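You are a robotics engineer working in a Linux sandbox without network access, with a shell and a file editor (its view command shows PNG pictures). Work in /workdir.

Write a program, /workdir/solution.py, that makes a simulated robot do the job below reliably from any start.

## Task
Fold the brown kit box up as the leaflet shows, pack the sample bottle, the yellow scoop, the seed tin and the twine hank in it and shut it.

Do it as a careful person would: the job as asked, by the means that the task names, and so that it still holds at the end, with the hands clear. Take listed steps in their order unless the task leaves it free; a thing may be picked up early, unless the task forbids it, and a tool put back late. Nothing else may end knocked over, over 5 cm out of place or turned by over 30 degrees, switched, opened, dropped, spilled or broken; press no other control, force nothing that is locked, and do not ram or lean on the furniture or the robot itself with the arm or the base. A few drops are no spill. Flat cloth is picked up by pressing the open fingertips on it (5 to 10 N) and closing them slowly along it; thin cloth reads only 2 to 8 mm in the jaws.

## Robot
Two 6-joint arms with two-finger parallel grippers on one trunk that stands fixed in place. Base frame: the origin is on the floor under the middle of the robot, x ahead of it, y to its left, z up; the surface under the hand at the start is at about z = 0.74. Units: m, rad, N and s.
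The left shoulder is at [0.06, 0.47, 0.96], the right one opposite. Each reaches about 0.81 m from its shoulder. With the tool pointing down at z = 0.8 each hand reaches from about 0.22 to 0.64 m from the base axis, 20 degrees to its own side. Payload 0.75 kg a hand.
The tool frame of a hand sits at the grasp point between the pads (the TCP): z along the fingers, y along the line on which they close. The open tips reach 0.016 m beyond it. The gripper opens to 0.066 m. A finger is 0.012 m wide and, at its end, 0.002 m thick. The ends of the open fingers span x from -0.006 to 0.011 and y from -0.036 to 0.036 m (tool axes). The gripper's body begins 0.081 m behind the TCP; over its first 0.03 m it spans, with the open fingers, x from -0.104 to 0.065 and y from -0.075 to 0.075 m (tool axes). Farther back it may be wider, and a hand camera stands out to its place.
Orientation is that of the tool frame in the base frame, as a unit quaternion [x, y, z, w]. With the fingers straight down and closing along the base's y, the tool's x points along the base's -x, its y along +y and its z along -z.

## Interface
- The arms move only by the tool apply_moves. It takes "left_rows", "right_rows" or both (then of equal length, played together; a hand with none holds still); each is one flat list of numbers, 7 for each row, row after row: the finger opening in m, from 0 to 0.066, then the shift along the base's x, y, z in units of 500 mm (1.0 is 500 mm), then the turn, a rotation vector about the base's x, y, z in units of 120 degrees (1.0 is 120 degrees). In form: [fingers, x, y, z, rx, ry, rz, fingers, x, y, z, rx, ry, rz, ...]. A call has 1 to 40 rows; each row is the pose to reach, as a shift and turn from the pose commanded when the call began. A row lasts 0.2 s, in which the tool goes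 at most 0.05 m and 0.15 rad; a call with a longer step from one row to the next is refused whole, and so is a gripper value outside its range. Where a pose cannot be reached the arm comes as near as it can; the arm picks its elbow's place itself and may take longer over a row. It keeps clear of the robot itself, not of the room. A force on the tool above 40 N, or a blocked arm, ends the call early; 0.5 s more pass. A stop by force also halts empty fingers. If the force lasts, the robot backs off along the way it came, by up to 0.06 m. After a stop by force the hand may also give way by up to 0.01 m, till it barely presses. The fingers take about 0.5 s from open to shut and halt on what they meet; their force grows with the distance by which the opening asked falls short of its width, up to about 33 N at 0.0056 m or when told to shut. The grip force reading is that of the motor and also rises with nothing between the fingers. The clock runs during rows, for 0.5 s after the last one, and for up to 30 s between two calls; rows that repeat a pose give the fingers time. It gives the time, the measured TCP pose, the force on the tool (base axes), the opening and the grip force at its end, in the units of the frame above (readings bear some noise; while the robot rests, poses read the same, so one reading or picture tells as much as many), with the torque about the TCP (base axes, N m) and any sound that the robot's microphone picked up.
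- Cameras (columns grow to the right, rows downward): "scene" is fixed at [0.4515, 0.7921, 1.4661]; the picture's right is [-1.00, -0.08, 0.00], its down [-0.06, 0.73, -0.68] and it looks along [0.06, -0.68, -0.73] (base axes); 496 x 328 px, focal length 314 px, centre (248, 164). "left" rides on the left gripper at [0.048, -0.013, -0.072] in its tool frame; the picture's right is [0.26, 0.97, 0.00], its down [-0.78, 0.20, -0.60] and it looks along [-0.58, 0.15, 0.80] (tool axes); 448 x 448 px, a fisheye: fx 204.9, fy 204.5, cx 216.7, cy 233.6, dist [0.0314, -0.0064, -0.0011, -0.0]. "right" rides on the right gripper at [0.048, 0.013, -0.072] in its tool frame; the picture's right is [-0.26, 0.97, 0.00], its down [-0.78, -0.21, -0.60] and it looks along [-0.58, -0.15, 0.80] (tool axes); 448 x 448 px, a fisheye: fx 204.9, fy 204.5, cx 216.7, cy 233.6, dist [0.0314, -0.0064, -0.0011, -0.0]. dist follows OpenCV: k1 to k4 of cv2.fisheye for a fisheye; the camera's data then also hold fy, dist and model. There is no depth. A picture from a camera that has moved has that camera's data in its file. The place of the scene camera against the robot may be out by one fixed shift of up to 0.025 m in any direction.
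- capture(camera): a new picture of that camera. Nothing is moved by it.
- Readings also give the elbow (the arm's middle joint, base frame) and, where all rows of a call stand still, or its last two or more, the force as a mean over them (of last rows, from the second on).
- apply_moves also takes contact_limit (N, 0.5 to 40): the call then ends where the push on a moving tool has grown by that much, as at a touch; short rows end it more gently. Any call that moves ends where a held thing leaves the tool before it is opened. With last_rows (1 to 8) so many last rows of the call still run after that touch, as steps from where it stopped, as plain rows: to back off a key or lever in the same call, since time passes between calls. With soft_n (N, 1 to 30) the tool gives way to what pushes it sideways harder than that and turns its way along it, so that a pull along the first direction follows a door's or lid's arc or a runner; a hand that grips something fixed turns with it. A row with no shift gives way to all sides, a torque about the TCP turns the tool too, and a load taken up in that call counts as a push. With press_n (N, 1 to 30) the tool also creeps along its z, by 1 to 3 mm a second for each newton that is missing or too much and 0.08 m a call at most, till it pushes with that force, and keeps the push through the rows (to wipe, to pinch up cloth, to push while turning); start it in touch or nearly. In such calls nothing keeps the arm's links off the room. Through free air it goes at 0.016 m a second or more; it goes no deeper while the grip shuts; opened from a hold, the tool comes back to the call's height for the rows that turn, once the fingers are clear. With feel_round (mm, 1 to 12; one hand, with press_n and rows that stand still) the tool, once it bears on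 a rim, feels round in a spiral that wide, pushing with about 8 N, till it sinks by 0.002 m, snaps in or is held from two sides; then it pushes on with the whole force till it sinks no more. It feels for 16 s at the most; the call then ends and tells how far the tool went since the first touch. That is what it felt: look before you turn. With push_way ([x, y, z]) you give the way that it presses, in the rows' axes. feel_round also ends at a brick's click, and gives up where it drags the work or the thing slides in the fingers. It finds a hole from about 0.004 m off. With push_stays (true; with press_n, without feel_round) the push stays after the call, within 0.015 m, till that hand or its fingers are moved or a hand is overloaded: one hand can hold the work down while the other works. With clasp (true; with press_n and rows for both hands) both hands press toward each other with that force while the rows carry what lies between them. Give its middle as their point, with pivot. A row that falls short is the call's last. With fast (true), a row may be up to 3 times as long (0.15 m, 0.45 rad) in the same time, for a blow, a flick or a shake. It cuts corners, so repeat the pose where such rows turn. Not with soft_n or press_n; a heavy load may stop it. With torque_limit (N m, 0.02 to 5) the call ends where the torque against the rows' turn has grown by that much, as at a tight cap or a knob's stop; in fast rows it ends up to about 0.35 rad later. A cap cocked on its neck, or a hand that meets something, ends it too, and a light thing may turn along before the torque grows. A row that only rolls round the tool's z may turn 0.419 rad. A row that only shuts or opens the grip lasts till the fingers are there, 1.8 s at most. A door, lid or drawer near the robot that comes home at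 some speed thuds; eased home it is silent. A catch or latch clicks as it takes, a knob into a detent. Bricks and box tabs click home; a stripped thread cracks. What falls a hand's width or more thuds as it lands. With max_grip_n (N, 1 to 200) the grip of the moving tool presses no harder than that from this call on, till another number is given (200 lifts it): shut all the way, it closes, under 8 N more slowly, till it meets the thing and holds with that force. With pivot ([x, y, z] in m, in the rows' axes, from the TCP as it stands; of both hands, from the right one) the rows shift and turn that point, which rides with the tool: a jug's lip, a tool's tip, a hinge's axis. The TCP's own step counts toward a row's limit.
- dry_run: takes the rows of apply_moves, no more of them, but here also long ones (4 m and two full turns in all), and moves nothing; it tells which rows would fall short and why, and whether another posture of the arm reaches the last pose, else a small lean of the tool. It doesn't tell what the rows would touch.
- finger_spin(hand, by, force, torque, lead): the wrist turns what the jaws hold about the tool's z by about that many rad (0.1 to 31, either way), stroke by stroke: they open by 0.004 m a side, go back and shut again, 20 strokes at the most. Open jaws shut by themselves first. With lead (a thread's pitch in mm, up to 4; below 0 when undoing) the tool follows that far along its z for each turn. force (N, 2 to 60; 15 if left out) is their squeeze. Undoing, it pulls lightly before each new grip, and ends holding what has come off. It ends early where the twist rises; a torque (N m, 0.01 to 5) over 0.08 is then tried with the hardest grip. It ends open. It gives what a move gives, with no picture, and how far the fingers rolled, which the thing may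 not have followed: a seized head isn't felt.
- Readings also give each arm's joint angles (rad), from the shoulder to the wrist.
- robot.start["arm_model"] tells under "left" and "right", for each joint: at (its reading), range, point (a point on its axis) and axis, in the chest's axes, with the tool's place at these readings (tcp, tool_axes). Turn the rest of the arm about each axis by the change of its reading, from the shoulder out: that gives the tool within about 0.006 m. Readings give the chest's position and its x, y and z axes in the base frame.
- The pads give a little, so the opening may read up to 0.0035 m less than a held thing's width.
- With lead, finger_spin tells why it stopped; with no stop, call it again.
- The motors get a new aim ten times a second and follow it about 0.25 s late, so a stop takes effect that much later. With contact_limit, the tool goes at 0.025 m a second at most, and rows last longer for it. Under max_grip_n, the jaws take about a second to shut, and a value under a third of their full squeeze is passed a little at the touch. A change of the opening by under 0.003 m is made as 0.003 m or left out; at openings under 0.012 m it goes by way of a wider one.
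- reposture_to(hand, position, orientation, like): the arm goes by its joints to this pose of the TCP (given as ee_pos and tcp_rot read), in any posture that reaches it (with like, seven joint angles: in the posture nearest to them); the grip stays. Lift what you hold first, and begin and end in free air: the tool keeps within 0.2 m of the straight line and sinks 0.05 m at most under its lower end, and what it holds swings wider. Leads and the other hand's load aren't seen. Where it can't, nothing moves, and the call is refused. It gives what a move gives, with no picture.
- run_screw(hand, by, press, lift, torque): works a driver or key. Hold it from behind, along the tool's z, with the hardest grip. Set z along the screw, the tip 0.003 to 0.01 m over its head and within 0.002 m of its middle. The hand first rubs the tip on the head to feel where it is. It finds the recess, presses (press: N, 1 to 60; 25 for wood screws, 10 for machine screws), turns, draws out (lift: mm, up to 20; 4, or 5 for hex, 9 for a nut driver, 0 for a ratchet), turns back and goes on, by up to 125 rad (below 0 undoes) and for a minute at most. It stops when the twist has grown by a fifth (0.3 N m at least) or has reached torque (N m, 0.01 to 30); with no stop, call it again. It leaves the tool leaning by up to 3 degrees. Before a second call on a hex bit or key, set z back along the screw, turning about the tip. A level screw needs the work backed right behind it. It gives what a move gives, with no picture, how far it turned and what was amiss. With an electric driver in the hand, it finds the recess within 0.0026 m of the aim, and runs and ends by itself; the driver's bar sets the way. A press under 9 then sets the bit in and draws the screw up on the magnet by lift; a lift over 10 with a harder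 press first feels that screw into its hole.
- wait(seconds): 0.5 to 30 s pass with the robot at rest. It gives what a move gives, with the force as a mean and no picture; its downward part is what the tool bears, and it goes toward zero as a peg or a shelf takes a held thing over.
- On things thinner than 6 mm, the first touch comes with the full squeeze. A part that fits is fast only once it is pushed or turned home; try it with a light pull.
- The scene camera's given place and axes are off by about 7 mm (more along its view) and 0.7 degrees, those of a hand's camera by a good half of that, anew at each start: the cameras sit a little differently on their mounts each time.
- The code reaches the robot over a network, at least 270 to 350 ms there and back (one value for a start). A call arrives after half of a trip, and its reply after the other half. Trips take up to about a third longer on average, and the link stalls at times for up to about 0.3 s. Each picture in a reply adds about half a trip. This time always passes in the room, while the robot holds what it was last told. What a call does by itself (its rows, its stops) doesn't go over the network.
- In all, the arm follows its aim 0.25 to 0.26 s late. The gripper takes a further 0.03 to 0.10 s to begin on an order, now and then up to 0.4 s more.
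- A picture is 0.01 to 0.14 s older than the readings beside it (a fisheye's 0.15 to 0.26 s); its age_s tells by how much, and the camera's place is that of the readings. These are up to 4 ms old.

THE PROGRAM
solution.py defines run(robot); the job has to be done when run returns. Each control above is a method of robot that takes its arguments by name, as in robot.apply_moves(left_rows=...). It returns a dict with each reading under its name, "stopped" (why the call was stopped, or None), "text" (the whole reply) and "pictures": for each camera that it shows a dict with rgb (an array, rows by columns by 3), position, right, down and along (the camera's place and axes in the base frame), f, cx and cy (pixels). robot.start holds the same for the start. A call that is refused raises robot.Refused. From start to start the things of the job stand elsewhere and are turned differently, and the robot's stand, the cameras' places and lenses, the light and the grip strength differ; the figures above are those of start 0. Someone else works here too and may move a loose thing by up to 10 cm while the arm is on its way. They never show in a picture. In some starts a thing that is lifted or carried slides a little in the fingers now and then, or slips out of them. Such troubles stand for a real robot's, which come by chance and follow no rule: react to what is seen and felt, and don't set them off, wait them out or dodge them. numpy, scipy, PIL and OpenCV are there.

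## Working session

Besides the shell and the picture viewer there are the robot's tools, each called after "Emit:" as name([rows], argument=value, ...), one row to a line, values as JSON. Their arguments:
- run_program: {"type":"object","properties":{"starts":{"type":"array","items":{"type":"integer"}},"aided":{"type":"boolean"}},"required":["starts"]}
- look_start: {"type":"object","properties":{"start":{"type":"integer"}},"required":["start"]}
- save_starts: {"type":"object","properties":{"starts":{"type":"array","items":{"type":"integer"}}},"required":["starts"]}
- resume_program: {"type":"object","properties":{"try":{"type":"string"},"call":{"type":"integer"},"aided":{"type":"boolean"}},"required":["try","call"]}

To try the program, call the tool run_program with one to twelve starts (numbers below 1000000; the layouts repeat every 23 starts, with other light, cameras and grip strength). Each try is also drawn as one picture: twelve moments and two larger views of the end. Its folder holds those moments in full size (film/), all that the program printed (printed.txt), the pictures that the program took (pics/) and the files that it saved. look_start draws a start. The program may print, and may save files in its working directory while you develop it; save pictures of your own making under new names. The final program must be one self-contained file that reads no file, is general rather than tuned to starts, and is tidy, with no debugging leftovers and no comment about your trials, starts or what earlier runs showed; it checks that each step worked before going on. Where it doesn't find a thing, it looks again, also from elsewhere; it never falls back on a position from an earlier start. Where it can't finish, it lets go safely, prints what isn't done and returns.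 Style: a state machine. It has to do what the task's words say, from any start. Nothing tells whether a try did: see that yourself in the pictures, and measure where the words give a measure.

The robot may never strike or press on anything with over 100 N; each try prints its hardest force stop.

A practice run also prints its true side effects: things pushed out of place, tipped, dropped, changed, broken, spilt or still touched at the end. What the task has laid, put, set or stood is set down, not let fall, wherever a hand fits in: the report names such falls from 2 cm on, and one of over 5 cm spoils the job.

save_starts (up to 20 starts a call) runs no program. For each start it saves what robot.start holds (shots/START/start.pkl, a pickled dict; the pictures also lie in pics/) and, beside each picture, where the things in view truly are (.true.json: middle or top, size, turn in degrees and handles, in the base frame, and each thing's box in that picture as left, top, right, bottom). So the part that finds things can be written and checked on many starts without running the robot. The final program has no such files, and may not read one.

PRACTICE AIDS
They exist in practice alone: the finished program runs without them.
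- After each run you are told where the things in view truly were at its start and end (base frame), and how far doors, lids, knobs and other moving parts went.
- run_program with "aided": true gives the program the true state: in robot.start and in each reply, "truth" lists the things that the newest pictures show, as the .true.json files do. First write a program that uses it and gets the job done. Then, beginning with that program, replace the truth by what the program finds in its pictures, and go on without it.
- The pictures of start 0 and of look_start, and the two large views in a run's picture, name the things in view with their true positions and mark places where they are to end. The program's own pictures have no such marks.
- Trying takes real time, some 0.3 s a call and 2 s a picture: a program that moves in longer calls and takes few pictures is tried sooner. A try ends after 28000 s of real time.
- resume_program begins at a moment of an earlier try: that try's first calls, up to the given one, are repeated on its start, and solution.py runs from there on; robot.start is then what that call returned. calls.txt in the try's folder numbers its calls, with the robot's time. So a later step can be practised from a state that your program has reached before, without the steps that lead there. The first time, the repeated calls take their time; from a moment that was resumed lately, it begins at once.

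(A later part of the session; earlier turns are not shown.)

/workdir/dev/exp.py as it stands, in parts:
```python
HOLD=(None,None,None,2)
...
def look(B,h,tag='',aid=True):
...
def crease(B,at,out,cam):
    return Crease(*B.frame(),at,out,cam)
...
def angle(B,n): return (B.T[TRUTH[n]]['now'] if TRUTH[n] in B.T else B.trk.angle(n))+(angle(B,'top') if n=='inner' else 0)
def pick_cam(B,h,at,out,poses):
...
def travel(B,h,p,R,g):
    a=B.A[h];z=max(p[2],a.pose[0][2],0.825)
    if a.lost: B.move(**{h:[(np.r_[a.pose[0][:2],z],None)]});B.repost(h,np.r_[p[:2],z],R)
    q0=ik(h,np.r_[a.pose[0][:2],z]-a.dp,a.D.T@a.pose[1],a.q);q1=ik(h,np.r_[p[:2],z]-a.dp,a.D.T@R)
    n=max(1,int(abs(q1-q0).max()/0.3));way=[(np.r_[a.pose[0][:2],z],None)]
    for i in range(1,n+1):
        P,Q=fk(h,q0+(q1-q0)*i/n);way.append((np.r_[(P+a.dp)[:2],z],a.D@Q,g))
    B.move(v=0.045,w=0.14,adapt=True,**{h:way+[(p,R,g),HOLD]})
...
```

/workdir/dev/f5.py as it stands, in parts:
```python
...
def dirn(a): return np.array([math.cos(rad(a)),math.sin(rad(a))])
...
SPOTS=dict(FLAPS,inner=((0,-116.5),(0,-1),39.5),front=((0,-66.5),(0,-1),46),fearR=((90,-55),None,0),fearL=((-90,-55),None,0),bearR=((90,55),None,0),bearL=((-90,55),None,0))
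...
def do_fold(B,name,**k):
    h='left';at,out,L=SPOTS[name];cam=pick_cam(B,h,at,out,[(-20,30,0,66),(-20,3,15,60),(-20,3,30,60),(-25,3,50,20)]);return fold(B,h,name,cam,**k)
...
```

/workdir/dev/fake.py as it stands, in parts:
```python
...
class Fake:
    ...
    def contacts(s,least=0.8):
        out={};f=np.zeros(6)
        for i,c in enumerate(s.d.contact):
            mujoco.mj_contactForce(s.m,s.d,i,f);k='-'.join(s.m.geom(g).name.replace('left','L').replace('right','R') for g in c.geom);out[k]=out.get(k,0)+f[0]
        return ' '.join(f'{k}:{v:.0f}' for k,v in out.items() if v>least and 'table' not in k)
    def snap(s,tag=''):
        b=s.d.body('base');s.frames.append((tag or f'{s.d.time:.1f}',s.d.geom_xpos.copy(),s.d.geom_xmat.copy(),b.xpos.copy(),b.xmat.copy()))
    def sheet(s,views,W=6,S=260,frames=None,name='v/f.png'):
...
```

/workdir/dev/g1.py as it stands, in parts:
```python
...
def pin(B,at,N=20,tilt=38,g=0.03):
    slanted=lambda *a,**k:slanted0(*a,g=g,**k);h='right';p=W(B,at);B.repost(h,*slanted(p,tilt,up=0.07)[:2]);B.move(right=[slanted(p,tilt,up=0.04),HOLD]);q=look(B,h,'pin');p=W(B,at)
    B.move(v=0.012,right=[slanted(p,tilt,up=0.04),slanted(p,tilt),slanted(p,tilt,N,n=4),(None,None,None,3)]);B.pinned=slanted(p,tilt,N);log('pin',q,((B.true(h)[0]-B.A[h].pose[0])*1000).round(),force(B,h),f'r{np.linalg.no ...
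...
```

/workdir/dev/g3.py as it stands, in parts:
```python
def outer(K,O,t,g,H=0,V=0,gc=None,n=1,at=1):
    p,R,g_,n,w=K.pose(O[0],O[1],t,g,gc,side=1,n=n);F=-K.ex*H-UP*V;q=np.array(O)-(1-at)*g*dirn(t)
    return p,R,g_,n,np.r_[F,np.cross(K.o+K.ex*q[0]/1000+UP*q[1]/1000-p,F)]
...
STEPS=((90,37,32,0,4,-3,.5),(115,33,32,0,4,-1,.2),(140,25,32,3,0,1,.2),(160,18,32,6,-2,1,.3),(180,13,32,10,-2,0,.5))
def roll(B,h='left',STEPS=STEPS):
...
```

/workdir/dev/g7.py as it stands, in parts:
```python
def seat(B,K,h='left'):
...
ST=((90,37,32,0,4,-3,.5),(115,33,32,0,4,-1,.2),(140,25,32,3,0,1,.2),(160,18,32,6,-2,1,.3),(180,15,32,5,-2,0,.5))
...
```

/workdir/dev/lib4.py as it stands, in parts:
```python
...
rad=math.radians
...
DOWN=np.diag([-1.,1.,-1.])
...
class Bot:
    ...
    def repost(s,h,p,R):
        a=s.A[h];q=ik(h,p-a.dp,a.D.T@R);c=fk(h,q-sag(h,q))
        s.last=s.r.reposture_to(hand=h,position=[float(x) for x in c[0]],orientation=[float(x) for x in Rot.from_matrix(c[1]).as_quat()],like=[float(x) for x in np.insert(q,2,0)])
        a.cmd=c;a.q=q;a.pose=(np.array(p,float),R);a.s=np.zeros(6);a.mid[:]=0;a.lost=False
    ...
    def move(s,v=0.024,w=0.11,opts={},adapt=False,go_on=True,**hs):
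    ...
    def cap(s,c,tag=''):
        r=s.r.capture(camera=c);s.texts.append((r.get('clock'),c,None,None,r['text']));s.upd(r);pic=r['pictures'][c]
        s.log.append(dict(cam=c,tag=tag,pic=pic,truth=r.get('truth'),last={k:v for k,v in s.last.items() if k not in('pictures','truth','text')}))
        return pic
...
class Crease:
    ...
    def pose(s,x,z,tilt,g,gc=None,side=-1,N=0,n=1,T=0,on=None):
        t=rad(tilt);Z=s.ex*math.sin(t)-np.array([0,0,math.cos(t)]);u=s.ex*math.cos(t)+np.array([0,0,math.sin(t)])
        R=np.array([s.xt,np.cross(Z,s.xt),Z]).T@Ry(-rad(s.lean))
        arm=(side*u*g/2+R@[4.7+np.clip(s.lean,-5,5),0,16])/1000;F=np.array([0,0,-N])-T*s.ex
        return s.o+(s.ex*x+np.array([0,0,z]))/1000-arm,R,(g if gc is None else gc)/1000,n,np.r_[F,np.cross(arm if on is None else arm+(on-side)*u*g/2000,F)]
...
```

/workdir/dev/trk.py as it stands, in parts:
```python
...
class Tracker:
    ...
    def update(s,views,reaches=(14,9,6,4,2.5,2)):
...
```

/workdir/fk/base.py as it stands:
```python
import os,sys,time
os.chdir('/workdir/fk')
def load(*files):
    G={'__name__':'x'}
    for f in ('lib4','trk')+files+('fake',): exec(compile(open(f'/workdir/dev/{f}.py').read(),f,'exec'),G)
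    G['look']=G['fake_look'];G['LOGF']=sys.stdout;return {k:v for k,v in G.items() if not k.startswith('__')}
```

```bash
cd /workdir; cat > dev/h3.py <<'E'
def twist_inner(B,h='left',N=16,top=140,s=20):
    at,out,L=SPOTS['inner'];cam=pick_cam(B,h,at,out,[(40,40,-45,40),(14,17,-45,10),(0,23,0,0),(-15,15,50,0)]);K=crease(B,at,out,cam);th0=angle(B,'inner');o=np.array([-0.5,3]);x=L*math.cos(rad(th0))
    def held(th,g=0,N=0,M=0,n=1,up=0):
        c=o+(s+up)*dirn(th);p,R,g,n,_=K.pose(c[0],c[1],th-90,g,side=0,n=n);F=-UP*N
        return p,R,g,n,np.r_[F,np.cross(K.o-p,F)+M*np.cross(K.ex,UP)]
    travel(B,h,*outer(K,(x+10,45),-45,40)[:3]);look(B,h,'twist');K=crease(B,at,out,cam);O=o+s*dirn(45)+6*dirn(-45)
    B.move(v=0.012,opts=dict(max_grip_n=28),**{h:[outer(K,(x+10,45),-45,40),outer(K,(x+10,9),-45,40),outer(K,(x-6,9),-45,40),outer(K,O,-45,40,1),outer(K,O,-45,12,1,n=3),held(45,n=2),HOLD]});rep(B,h,K,'grip')
    ths=np.linspace(45,top,15);B.move(**{h:[held(45,0,N,0.1,4)]+[held(t,0,N,0.2) for t in ths[1:8]]+[HOLD]});rep(B,h,K,'half')
    B.move(**{h:[held(t,0,N,0.2) for t in ths[8:]]+[HOLD]});rep(B,h,K,'full')
    B.move(opts=dict(max_grip_n=200),**{h:[held(t,0,N*(t-80)/80,0.2*(t-80)/60) for t in np.linspace(top,80,8)]+[held(80,30,n=3),held(80,30,up=45),HOLD]});rep(B,h,None,'free',1)
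E
cat > fk/t13.py <<'E'
from base import *
globals().update(load('exp','f5','g1','g3','g4','g5','g6','g7','h3'));G=do_fold.__globals__;G['DETF']=open('det.txt','w')
A=eval('dict('+(sys.argv[1] if len(sys.argv)>1 else '')+')');o=A.pop('o',{});sets={'side':87,'fear':87,'bear':-15};sets.update(A.pop('sets',{}));go=A.pop('go',0)
R=Fake(sets=sets,**A);B=Bot(R);B.said={};rep0=rep
def rep(B,h,K,tag,cal=False):
    rep0(B,h,K,tag,cal);R.snap(str(tag))
    if os.environ.get('C'): print('     ',R.contacts(1.5))
G['rep']=rep;B.cap('scene');B.repost('left',np.array([0.45,0.36,0.92]),DOWN);rep(B,'left',None,'top',1);pin(B,(0,250,3),N=13);twist_inner(B,**o)
print('peak',{n:round(R.peak[IDX[n]-1]) for n in('top','inner')},'rest',{n:round(R.rest[IDX[n]-1]) for n in('top','inner')})
if go:
    do_fold(B,'front',N=13,TT=9);K,_=roll(B,STEPS=ST);seat(B,K);print('clicked',R.clicked)
R.sheet([((0,-100,30),0,0,160)],W=5,S=250)
E
cd fk; python t13.py "sets={'top':27},k={'top':0.85,'inner':1.15}" | cut -c1-150;  python t13.py "sets={'inner':27},k={'top':1.1,'inner':0.9}" | cut -c1-150
```

```text
pin (200, 0.9) [-1. -0. -0.] 12:-1,-1,13 r0.65
grip [[8.2, 17.8], [10.2, 15.8]] 15:1,-3,-0 g 2.9 9.5 box 440,350,0 155 t0 fro=2.1 top=36.5 inn=2.8 
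half [[-6.5, 20.3], [-3.6, 20.4]] 12:-1,-1,14 g 3.0 10.0 box 440,350,0 155 t0 top=78.9 inn=9.9 
full [[-16.8, 9.8], [-15.0, 11.9]] 12:2,-2,11 g 2.8 9.1 box 440,350,0 156 t0 top=131.0 inn=5.7 
free  8:0,0,0 g 30.0 0.0 box 439,350,0 156 t0 top=72.8 (200, 0.9)
peak {'top': 131, 'inner': 10} rest {'top': 70, 'inner': 0}
pin (200, 0.9) [-1. -0. -0.] 11:-0,-1,13 r0.65
grip [[9.1, 17.8], [11.1, 15.8]] 13:2,-4,-1 g 2.8 9.3 box 440,350,2 155 t1 fro=2.5 top=2.4 inn=35.5 bac=1.0 
half [[-1.3, 14.3], [1.6, 14.4]] 11:3,-4,7 g 2.9 9.6 box 439,350,0 156 t0 top=7.5 inn=82.0 
full [[-8.4, 7.5], [-6.6, 9.6]] 11:7,-3,8 g 2.8 9.4 box 437,350,0 156 t0 top=7.2 inn=129.6 
free  8:0,0,0 g 30.0 0.0 box 438,349,0 156 t0 inn=72.5 (200, 0.9)
peak {'top': 8, 'inner': 130} rest {'top': 0, 'inner': 69}
```

```bash
cd /workdir && ls && ls dev fk && wc -c dev/*.py fk/*.py
```

```text
__pycache__
dev
fk
kin0.py
last.sh
mk.sh
o.sh
pics
runs
sheet.py
shots
solution.py
start0
t.py
t2.py
tl.py
tl2.py
v
dev:
e1.py
e2.py
e3.py
e4.py
e5.py
e6.py
e7.py
e8.py
e9.py
exp.py
f1.py
f2.py
f3.py
f4.py
f5.py
fake.py
fing.py
fit1.py
fit2.py
fit3.py
fit4.py
g1.py
g2.py
g3.py
g4.py
g5.py
g6.py
g7.py
g8.py
g9.py
h1.py
h2.py
h3.py
id1.py
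lib0.py
lib1.py
lib2.py
lib3.py
lib4.py
pc.py
t1.py
trk.py
vis0.py
x1.py
x2.py

fk:
a.txt
b.txt
base.py
det.txt
det0.8.txt
det1.0.txt
det1.2.txt
det1.35.txt
f.sh
out.txt
ro.py
ro2.py
t1.py
t10.py
t11.py
t12.py
t13.py
t2.py
t3.py
t4.py
t5.py
t6.py
t7.py
t8.py
t9.py
   989 dev/e1.py
  1079 dev/e2.py
  1434 dev/e3.py
  1663 dev/e4.py
  1104 dev/e5.py
  1220 dev/e6.py
  1510 dev/e7.py
  1858 dev/e8.py
   521 dev/e9.py
  9060 dev/exp.py
  3620 dev/f1.py
  1738 dev/f2.py
  9126 dev/f3.py
 11687 dev/f4.py
 12058 dev/f5.py
 12083 dev/fake.py
  2811 dev/fing.py
  1540 dev/fit1.py
   988 dev/fit2.py
  1003 dev/fit3.py
   792 dev/fit4.py
  3440 dev/g1.py
   630 dev/g2.py
  2078 dev/g3.py
  1784 dev/g4.py
  2595 dev/g5.py
   719 dev/g6.py
  1917 dev/g7.py
   621 dev/g8.py
  4196 dev/g9.py
  4235 dev/h1.py
  5374 dev/h2.py
  1142 dev/h3.py
  1390 dev/id1.py
  4655 dev/lib0.py
 10189 dev/lib1.py
 16330 dev/lib2.py
 11462 dev/lib3.py
 13748 dev/lib4.py
   396 dev/pc.py
   876 dev/t1.py
  9158 dev/trk.py
   817 dev/vis0.py
   295 dev/x1.py
   227 dev/x2.py
   301 fk/base.py
  2028 fk/ro.py
  1737 fk/ro2.py
   450 fk/t1.py
   567 fk/t10.py
   736 fk/t11.py
  1402 fk/t12.py
   894 fk/t13.py
   375 fk/t2.py
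   320 fk/t3.py
   308 fk/t4.py
   276 fk/t5.py
   363 fk/t6.py
   246 fk/t7.py
   593 fk/t8.py
   264 fk/t9.py
187018 total
```

```bash
cd /workdir && cat dev/lib4.py
```

```text
import math, pickle, re
import numpy as np
import cv2
from scipy.spatial.transform import Rotation as Rot
from scipy.optimize import least_squares
from scipy.ndimage import map_coordinates,gaussian_filter
np.set_printoptions(precision=4,suppress=True,linewidth=200)
rad=math.radians
def Rx(a): c,s=math.cos(a),math.sin(a);return np.array([[1,0,0],[0,c,-s],[0,s,c]])
def Ry(a): c,s=math.cos(a),math.sin(a);return np.array([[c,0,s],[0,1,0],[-s,0,c]])
def Rz(a): c,s=math.cos(a),math.sin(a);return np.array([[c,-s,0],[s,c,0],[0,0,1]])
def rv(R): return Rot.from_matrix(R).as_rotvec()
def mat(v): return Rot.from_rotvec(v).as_matrix()
DOWN=np.diag([-1.,1.,-1.])
SH={'left':np.array([0.06,0.47,0.96]),'right':np.array([0.06,-0.47,0.96])}
SG={'left':-1,'right':1}
LO=np.array([-3.054,-1.815,0.035,-3.054,-1.832,-3.054]);HI=np.array([3.054,1.2217,3.106,3.054,2.199,3.054])
def fk(h,q):
    s=SG[h];R1=Rz(s*q[0]);R2=R1@Ry(q[1]);R3=R2@Ry(q[2]);R=R3@Rz(s*q[3])@Ry(q[4])@Rz(s*q[5])
    e=SH[h]+R2@[0.0596,0,0.3];w=e+R3@[0,0,0.3]
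    return w+R@[0,0,0.1997],R
def ik(h,p,R,near=None):
    s=SG[h];w=np.asarray(p)-0.1997*R[:,2]-SH[h]
    a1=math.atan2(w[1],w[0]);r=math.hypot(w[0],w[1]);D=math.hypot(r,w[2]);L1=0.30586
    c=(L1*L1+D*D-0.09)/(2*L1*D)
    if abs(c)>1: return None
    u=math.atan2(r,w[2])-math.acos(c);psi=math.atan2(r-L1*math.sin(u),w[2]-L1*math.cos(u))
    M=(Rz(a1)@Ry(psi)).T@R
    q5=math.acos(max(-1,min(1,M[2,2])));a4=math.atan2(M[1,2],M[0,2]);a6=math.atan2(M[2,1],-M[2,0])
    q=np.array([s*a1,u-0.1961,psi-u+0.1961,s*a4,q5,s*a6])
    if near is not None:
        best=None
        for c in (q,q*[1,1,1,1,-1,1]+[0,0,0,math.pi,0,math.pi]):
            c=near+(c-near+math.pi)%(2*math.pi)-math.pi
            if best is None or abs(c-near).sum()<abs(best-near).sum(): best=c
        q=best
    return q
KJ=np.array([105,127,225,45,88,10.]);DEAD=np.array([2.8,18.6,7,2.7,3.7,3])/1000;FRIC=np.array([.25,2.32,1.6,.09,.32,.03])
def jac(h,q):
    s=SG[h];R2=Rz(s*q[0])@Ry(q[1]);R3=R2@Ry(q[2]);R4=R3@Rz(s*q[3]);Z=(R4@Ry(q[4]))[:,2]
    e=R2@[0.0596,0,0.3];w=e+R3[:,2]*0.3;p=w+Z*0.1997;ax=np.array([[0,0,s],R2[:,1],R2[:,1],s*R3[:,2],R4[:,1],s*Z])
    return np.r_[np.cross(ax,[p,p,p-e,p-w,p-w,p-w]).T,ax.T]
def sag(h,q):
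    a,b=math.sin(q[1]),math.sin(q[1]+q[2]);return -1.4*jac(h,q)[2]/KJ+[0,0.017*a+0.0133*b,0.004*b,0,0,0]
def bias(q):
    a,b=math.sin(q[1]),math.sin(q[1]+q[2]);return np.array([0,-.66*a-.55*b,-.29*b,0,0,0])
LOGF=open('out.txt','w') if __name__!='__main__' else None
DETF=open('det.txt','w') if __name__!='__main__' else None
def det(*a): print(*a,file=DETF,flush=True)
def log(*a):
    det(*a)
    print(*a,file=LOGF,flush=True)
class Stop(Exception): pass
class Arm:
    def __init__(s,h):
        s.h=h;s.mid=np.zeros(6);s.w=np.zeros(6);s.s=np.zeros(6);s.still=np.zeros(6);s.lost=True
        s.dp=np.zeros(3);s.D=np.eye(3);s.g=0.066
class Bot:
    def __init__(s,robot,state=None):
        s.r=robot;s.pinned=None;s.last=robot.start;s.log=[];s.texts=[];s.calls=[];s.T={};s.A={h:Arm(h) for h in SH}
        for h,a in s.A.items(): s.resync(h);a.g=s.last[h+'_gripper_width']
        s.upd(robot.start);s.trk=Tracker();s.seen={}
    def upd(s,r):
        for t in r.get('truth',[]) or []: s.T[t['name'].replace('brown kit box ','')]=t
        names=[t['name'] for t in r.get('truth',[]) or []]
        if 'brown kit box' not in names and 'brown kit box inside top' in names:
            t=s.T['inside top'];y=rad(t['yaw']);s.T['brown kit box']=dict(centre=[t['centre'][0]+0.0015*math.sin(y),t['centre'][1]-0.0015*math.cos(y),t['centre'][2]-0.0015],yaw=t['yaw'],tilt=t.get('tilt',0))
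    def qm(s,h):
        q=np.array(s.last[h+'_joint angles'])[[0,1,3,4,5,6]]
        return ik(h,s.last[h+'_ee_pos'],fk(h,q)[1],q)
    def meas(s,h):
        return np.array(s.last[h+'_ee_pos']),fk(h,np.array(s.last[h+'_joint angles'])[[0,1,3,4,5,6]])[1]
    def true(s,h):
        a=s.A[h];p,R=s.meas(h);return p+a.dp,a.D@R
    def read(s,h): return np.array(s.last.get(h+'_mean force',s.last[h+'_contact_force']))
    def felt(s,h,sign=None):
        q=s.qm(h);return s.read(h)+(np.linalg.inv(jac(h,q).T)@(FRIC*(s.A[h].s if sign is None else sign)+bias(q)))[:3]
    def guess(s,h):
        q=s.qm(h);F=s.read(h);M=np.array(s.last[h+'_moment'])-np.cross(0.1997*fk(h,q)[1][:,2],F)
        return fk(h,q-sag(h,q)-(jac(h,q).T@np.r_[F,M]+bias(q))/KJ)
    def resync(s,h):
        a=s.A[h];q=s.qm(h);a.cmd=s.guess(h);a.q=q;a.pose=s.true(h);a.s=np.zeros(6);a.w=np.zeros(6);a.lost=True
    def repost(s,h,p,R):
        a=s.A[h];q=ik(h,p-a.dp,a.D.T@R);c=fk(h,q-sag(h,q))
        s.last=s.r.reposture_to(hand=h,position=[float(x) for x in c[0]],orientation=[float(x) for x in Rot.from_matrix(c[1]).as_quat()],like=[float(x) for x in np.insert(q,2,0)])
        a.cmd=c;a.q=q;a.pose=(np.array(p,float),R);a.s=np.zeros(6);a.mid[:]=0;a.lost=False
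    def expand(s,h,wps,v,w):
        a=s.A[h];p,R=a.pose;g=a.g;out=[];W=a.w
        for wp in wps:
            p1=p if wp[0] is None else np.asarray(wp[0],float);R1=R if wp[1] is None else wp[1];g1=g if len(wp)<3 or wp[2] is None else wp[2]
            d=rv(R1@R.T);n=max(1,math.ceil(np.linalg.norm(p1-p)/v-1e-6),math.ceil(np.linalg.norm(d)/w-1e-6),wp[3] if len(wp)>3 else 1)
            W1=wp[4] if len(wp)>4 else W if wp[0] is None else np.zeros(6)
            for i in range(1,n+1): out.append((p+(p1-p)*i/n,mat(d*i/n)@R,g+(g1-g)*i/n,W+(W1-W)*i/n))
            p,R,g,W=p1,R1,g1,W1
        return out
    def move(s,v=0.024,w=0.11,opts={},adapt=False,go_on=True,**hs):
        seq={h:s.expand(h,x,v,w) for h,x in hs.items()};n=max(len(x) for x in seq.values());aims={};plan={}
        for h,x in seq.items():
            x+=[x[-1]]*(n-len(x));a=s.A[h];q=a.q;plan[h]=[]
            for p,R,g,W in x:
                q=ik(h,p-a.dp,a.D.T@R,q)
                if q is None or (q>HI).any() or (q<LO).any() or abs(q[4])<0.2: raise RuntimeError(f'unreachable {h} {p} {q}')
                plan[h].append(q)
        for h,x in seq.items():
            a=s.A[h];aims[h]=[]
            for q,(p,R,g,W) in zip(plan[h],x):
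                dq=q-a.q;a.still=np.where(abs(dq)<0.0005,a.still+1,0);a.s=np.clip(a.s+dq/0.002,-1,1)
                if np.linalg.norm(W[:3])>1: a.s=np.where(a.still>1,a.s*0.3,a.s)
                a.q=q;aims[h].append(fk(h,q-a.mid-sag(h,q)+DEAD*a.s+jac(h,q).T@W/KJ)+(g,))
            a.pose=x[-1][:2];a.g=x[-1][2];a.w=x[-1][3]
        i=0;rows={h:[] for h in seq};prev={h:s.A[h].cmd for h in seq}
        for k in range(n):
            m=max(max(np.linalg.norm(aims[h][k][0]-prev[h][0])/0.048,np.linalg.norm(rv(aims[h][k][1]@prev[h][1].T))/0.145) for h in seq);m=max(1,math.ceil(m))
            for h in seq:
                p,R,g=aims[h][k];p0,R0=prev[h][:2];d=rv(R@R0.T)
                rows[h]+=[(p0+(p-p0)*j/m,mat(d*j/m)@R0,g) for j in range(1,m+1)];prev[h]=aims[h][k]
        n=len(next(iter(rows.values())))
        while i<n:
            k=min(n,i+40)
            for h,x in rows.items():
                for j in range(i,k):
                    if np.linalg.norm(rv(x[j][1]@s.A[h].cmd[1].T))>2.6: k=j;break
            arg={}
            for h,x in rows.items():
                p0,R0=s.A[h].cmd;r=[]
                for p,R,g in x[i:k]: r+=[min(0.066,max(0.,float(g)))]+list(map(float,(p-p0)/0.5))+list(map(float,rv(R@R0.T)/rad(120)))
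                arg[h+'_rows']=r
            s.last=s.r.apply_moves(**arg,**opts)
            for h,x in rows.items(): s.A[h].cmd=x[k-1][:2]
            for l in s.last['text'].split('\n'):
                if not l.startswith(('clock','left_','right_','chest','left joints','right joints','stops so')): (det if 'held thing' in l else log)('  !',l[11:70] if l.startswith('stopped') else l[:150],k-i)
            if s.last['stopped']:
                keep={h:(s.A[h].pose,s.A[h].q,s.A[h].w) for h in seq}
                for h in seq: s.resync(h)
                if not('held thing' in s.last['text'] and go_on):
                    det(s.last['text'].split('\n')[0:2],[l for l in s.last['text'].split('\n') if 'stopped' in l or 'contact' in l])
                    if s.pinned and 'right' not in seq:
                        s.resync('right');w=s.pinned;s.pinned=None;s.move(right=[w[:3]+(3,w[4]),(None,None,None,2)]);s.pinned=w;det('repinned',s.read('right'))
                    return False
                for h in seq: s.A[h].pose,s.A[h].q,s.A[h].w=keep[h]
                j=int(re.search(r'stopped in row (\d+)',s.last['text']).group(1));i=min(i+j,n-1)
                while max(max(np.linalg.norm(rows[h][i][0]-s.A[h].cmd[0])/0.048,np.linalg.norm(rv(rows[h][i][1]@s.A[h].cmd[1].T))/0.145) for h in seq)>1:
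                    for h in seq: (p,R,g),(p0,R0)=rows[h][i],s.A[h].cmd;rows[h].insert(i,((p+p0)/2,mat(rv(R@R0.T)/2)@R0,g))
                    n+=1
                continue
            i=k
            for h in seq:
                a=s.A[h];p,R=s.guess(h);m=s.meas(h);off=np.linalg.norm(p-a.cmd[0])*1000,np.linalg.norm(rv(R@a.cmd[1].T))*1000
                s.texts.append((s.last['clock'],h,np.round(off),np.round([np.linalg.norm(m[0]-a.cmd[0])*1000,np.linalg.norm(rv(m[1]@a.cmd[1].T))*1000]),s.last['text']))
        for h in seq:
            a=s.A[h];e=s.qm(h)-a.q
            s.calls.append(dict(h=h,q=a.q.copy(),e=e,s=a.s.copy(),aim=a.q-a.mid+DEAD*a.s,adapt=adapt,F=s.last.get(h+'_mean force')))
            if adapt: a.mid=0.5*a.mid+0.5*(a.mid+e)*(1 if a.lost else 0.7)
        return True
    def cap(s,c,tag=''):
        r=s.r.capture(camera=c);s.texts.append((r.get('clock'),c,None,None,r['text']));s.upd(r);pic=r['pictures'][c]
        s.log.append(dict(cam=c,tag=tag,pic=pic,truth=r.get('truth'),last={k:v for k,v in s.last.items() if k not in('pictures','truth','text')}))
        return pic
    def save(s): pickle.dump(s.log,open('log.pkl','wb'));pickle.dump(s.calls,open('calls.pkl','wb'));pickle.dump(s.texts,open('texts.pkl','wb'))
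    def st(s,h,tag=''):
        p,R=s.true(h);c,C=s.A[h].pose
        log(tag,h[0],'z',p[2].round(4),'err',((p-c)*1000).round(1),np.degrees(rv(R@C.T)).round(1),'F',np.array(s.last.get(h+'_mean force',s.last[h+'_contact_force'])).round(0),'g',s.last[h+'_gripper_width'],s.last[h+'_grasp_force'])
    def angles(s):
        b=s.T['brown kit box']
        log('   box',b['centre'],b['yaw'],b['tilt'],{''.join(x[0] for x in n.split()):t['now'] for n,t in s.T.items() if 'now' in t and abs(t['now'])>0.5})
    def frame(s):
        c,R=s.trk.box();return c/1000,R
def project(pic,P,pose=None):
    C=np.array([pic['right'],pic['down'],pic['along']]);o=pic['position']
    if pose is not None: o,C=pose[0],pose[1].T
    X=(np.asarray(P)-o)@C.T
    if 'dist' in pic:
        r=np.hypot(X[...,0],X[...,1]);th=np.arctan2(r,X[...,2]);k=pic['dist'];t2=th*th
        s=th*(1+t2*(k[0]+t2*(k[1]+t2*(k[2]+t2*k[3]))))/np.maximum(r,1e-9)
        return np.stack([pic['f']*X[...,0]*s+pic['cx'],pic['fy']*X[...,1]*s+pic['cy']],-1)
    return np.stack([pic['f']*X[...,0]/X[...,2]+pic['cx'],pic['f']*X[...,1]/X[...,2]+pic['cy']],-1)
FINGER=np.array([[[1.4,-59.8,16],[9.8,-33,16],[-0.4,-33,16],[-36.4,-46.1,16]],[[1.7,68.9,16],[9.8,33,16],[-0.4,33,16],[-32.1,53.8,16]]])/1000
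def mountfit(B,h,pic):
    p,R=B.meas(h);o=R.T@(pic['position']-p);C=R.T@np.array([pic['right'],pic['down'],pic['along']]).T
    P=[];N=[];F=[];sg=np.array([1,-SG[h],1]);half=B.last[h+'_gripper_width']/2
    for f in (0,1):
        m=FINGER[f]*sg;m[:,1]-=np.sign(m[1,1])*(0.033-half);cen=m.mean(0)
        for a,b,ts in ((m[1],m[0],np.arange(1.5,12,1)),(m[1],m[2],np.arange(2,8.5,0.6)),(m[2],m[3],np.arange(2,14,1.2))):
            d=(b-a)/np.linalg.norm(b-a);n=np.array([d[1],-d[0],0]);n*=np.sign(n@(a-cen))
            for t in ts: P.append(a+d*t/1000);N.append(n);F.append(d)
    P=np.array(P);N=np.array(N);F=np.array(F);S=pic['rgb'].astype(float).sum(2);I=gaussian_filter(np.log(S+30),0.6);S=gaussian_filter(S,0.5)
    pr=lambda X,d:project(pic,X,(o+d,C));u=pr(P,0);t=pr(P+F*5e-4,0)-u;n=np.c_[t[:,1],-t[:,0]];n/=np.linalg.norm(n,axis=1)[:,None];n*=np.sign((n*(pr(P+N*5e-4,0)-u)).sum(1))[:,None]
    g=lambda I,q:map_coordinates(I,[q[...,1],q[...,0]],order=1)
    a=np.arange(-9,9.1,1.0)/1000;ds=np.stack(np.meshgrid(a,a,a*1.6),-1).reshape(-1,3)@C.T;u=project(pic,P-ds[:,None],(o,C))
    sc=np.clip(g(I,u+2.5*n)-g(I,u-2.5*n),-.5,.7).mean(1)+np.clip(g(I,u+n)-g(I,u-n),-.5,.7).mean(1);d=ds[sc.argmax()]
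    for i in range(3):
        s=np.arange(-3,3.01,.25);u=pr(P,d);w=np.maximum(np.gradient(g(S,u[:,None]+n[:,None]*s[:,None]),axis=1),0)**2+1e-9;E=u+n*((w*s).sum(1)/w.sum(1))[:,None]
        r=least_squares(lambda x:((pr(P,x/1000)-E)*n).sum(1),d*1000,loss='cauchy',f_scale=0.5);d=r.x/1000
    B.A[h].mount=d;det('mount',h,(d*1000).round(1),sc.max().round(2),np.median(abs(r.fun)).round(2))
class Crease:
    def __init__(s,c,Rb,at,out,cam):
        s.o=c+Rb@np.array([at[0],at[1],0])/1000;s.ex=Rb@np.array([out[0],out[1],0.]);s.xt=Rb@np.array([cam[0],cam[1],0.]);s.lean=0
    def pose(s,x,z,tilt,g,gc=None,side=-1,N=0,n=1,T=0,on=None):
        t=rad(tilt);Z=s.ex*math.sin(t)-np.array([0,0,math.cos(t)]);u=s.ex*math.cos(t)+np.array([0,0,math.sin(t)])
        R=np.array([s.xt,np.cross(Z,s.xt),Z]).T@Ry(-rad(s.lean))
        arm=(side*u*g/2+R@[4.7+np.clip(s.lean,-5,5),0,16])/1000;F=np.array([0,0,-N])-T*s.ex
        return s.o+(s.ex*x+np.array([0,0,z]))/1000-arm,R,(g if gc is None else gc)/1000,n,np.r_[F,np.cross(arm if on is None else arm+(on-side)*u*g/2000,F)]
    def tips(s,B,h):
        p,R=B.true(h);g=B.last[h+'_gripper_width'];out=[]
        for k in (1,-1):
            t=p+R@[0.0047+np.clip(s.lean,-5,5)/1000,k*g/2,0.016]-s.o;out.append([round(float(t@s.ex*1000),1),round(float(t[2]*1000),1)])
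        return sorted(out)
    def tilt(s,B,h):
        Z=B.true(h)[1][:,2];return math.degrees(math.atan2(Z@s.ex,-Z[2]))
```

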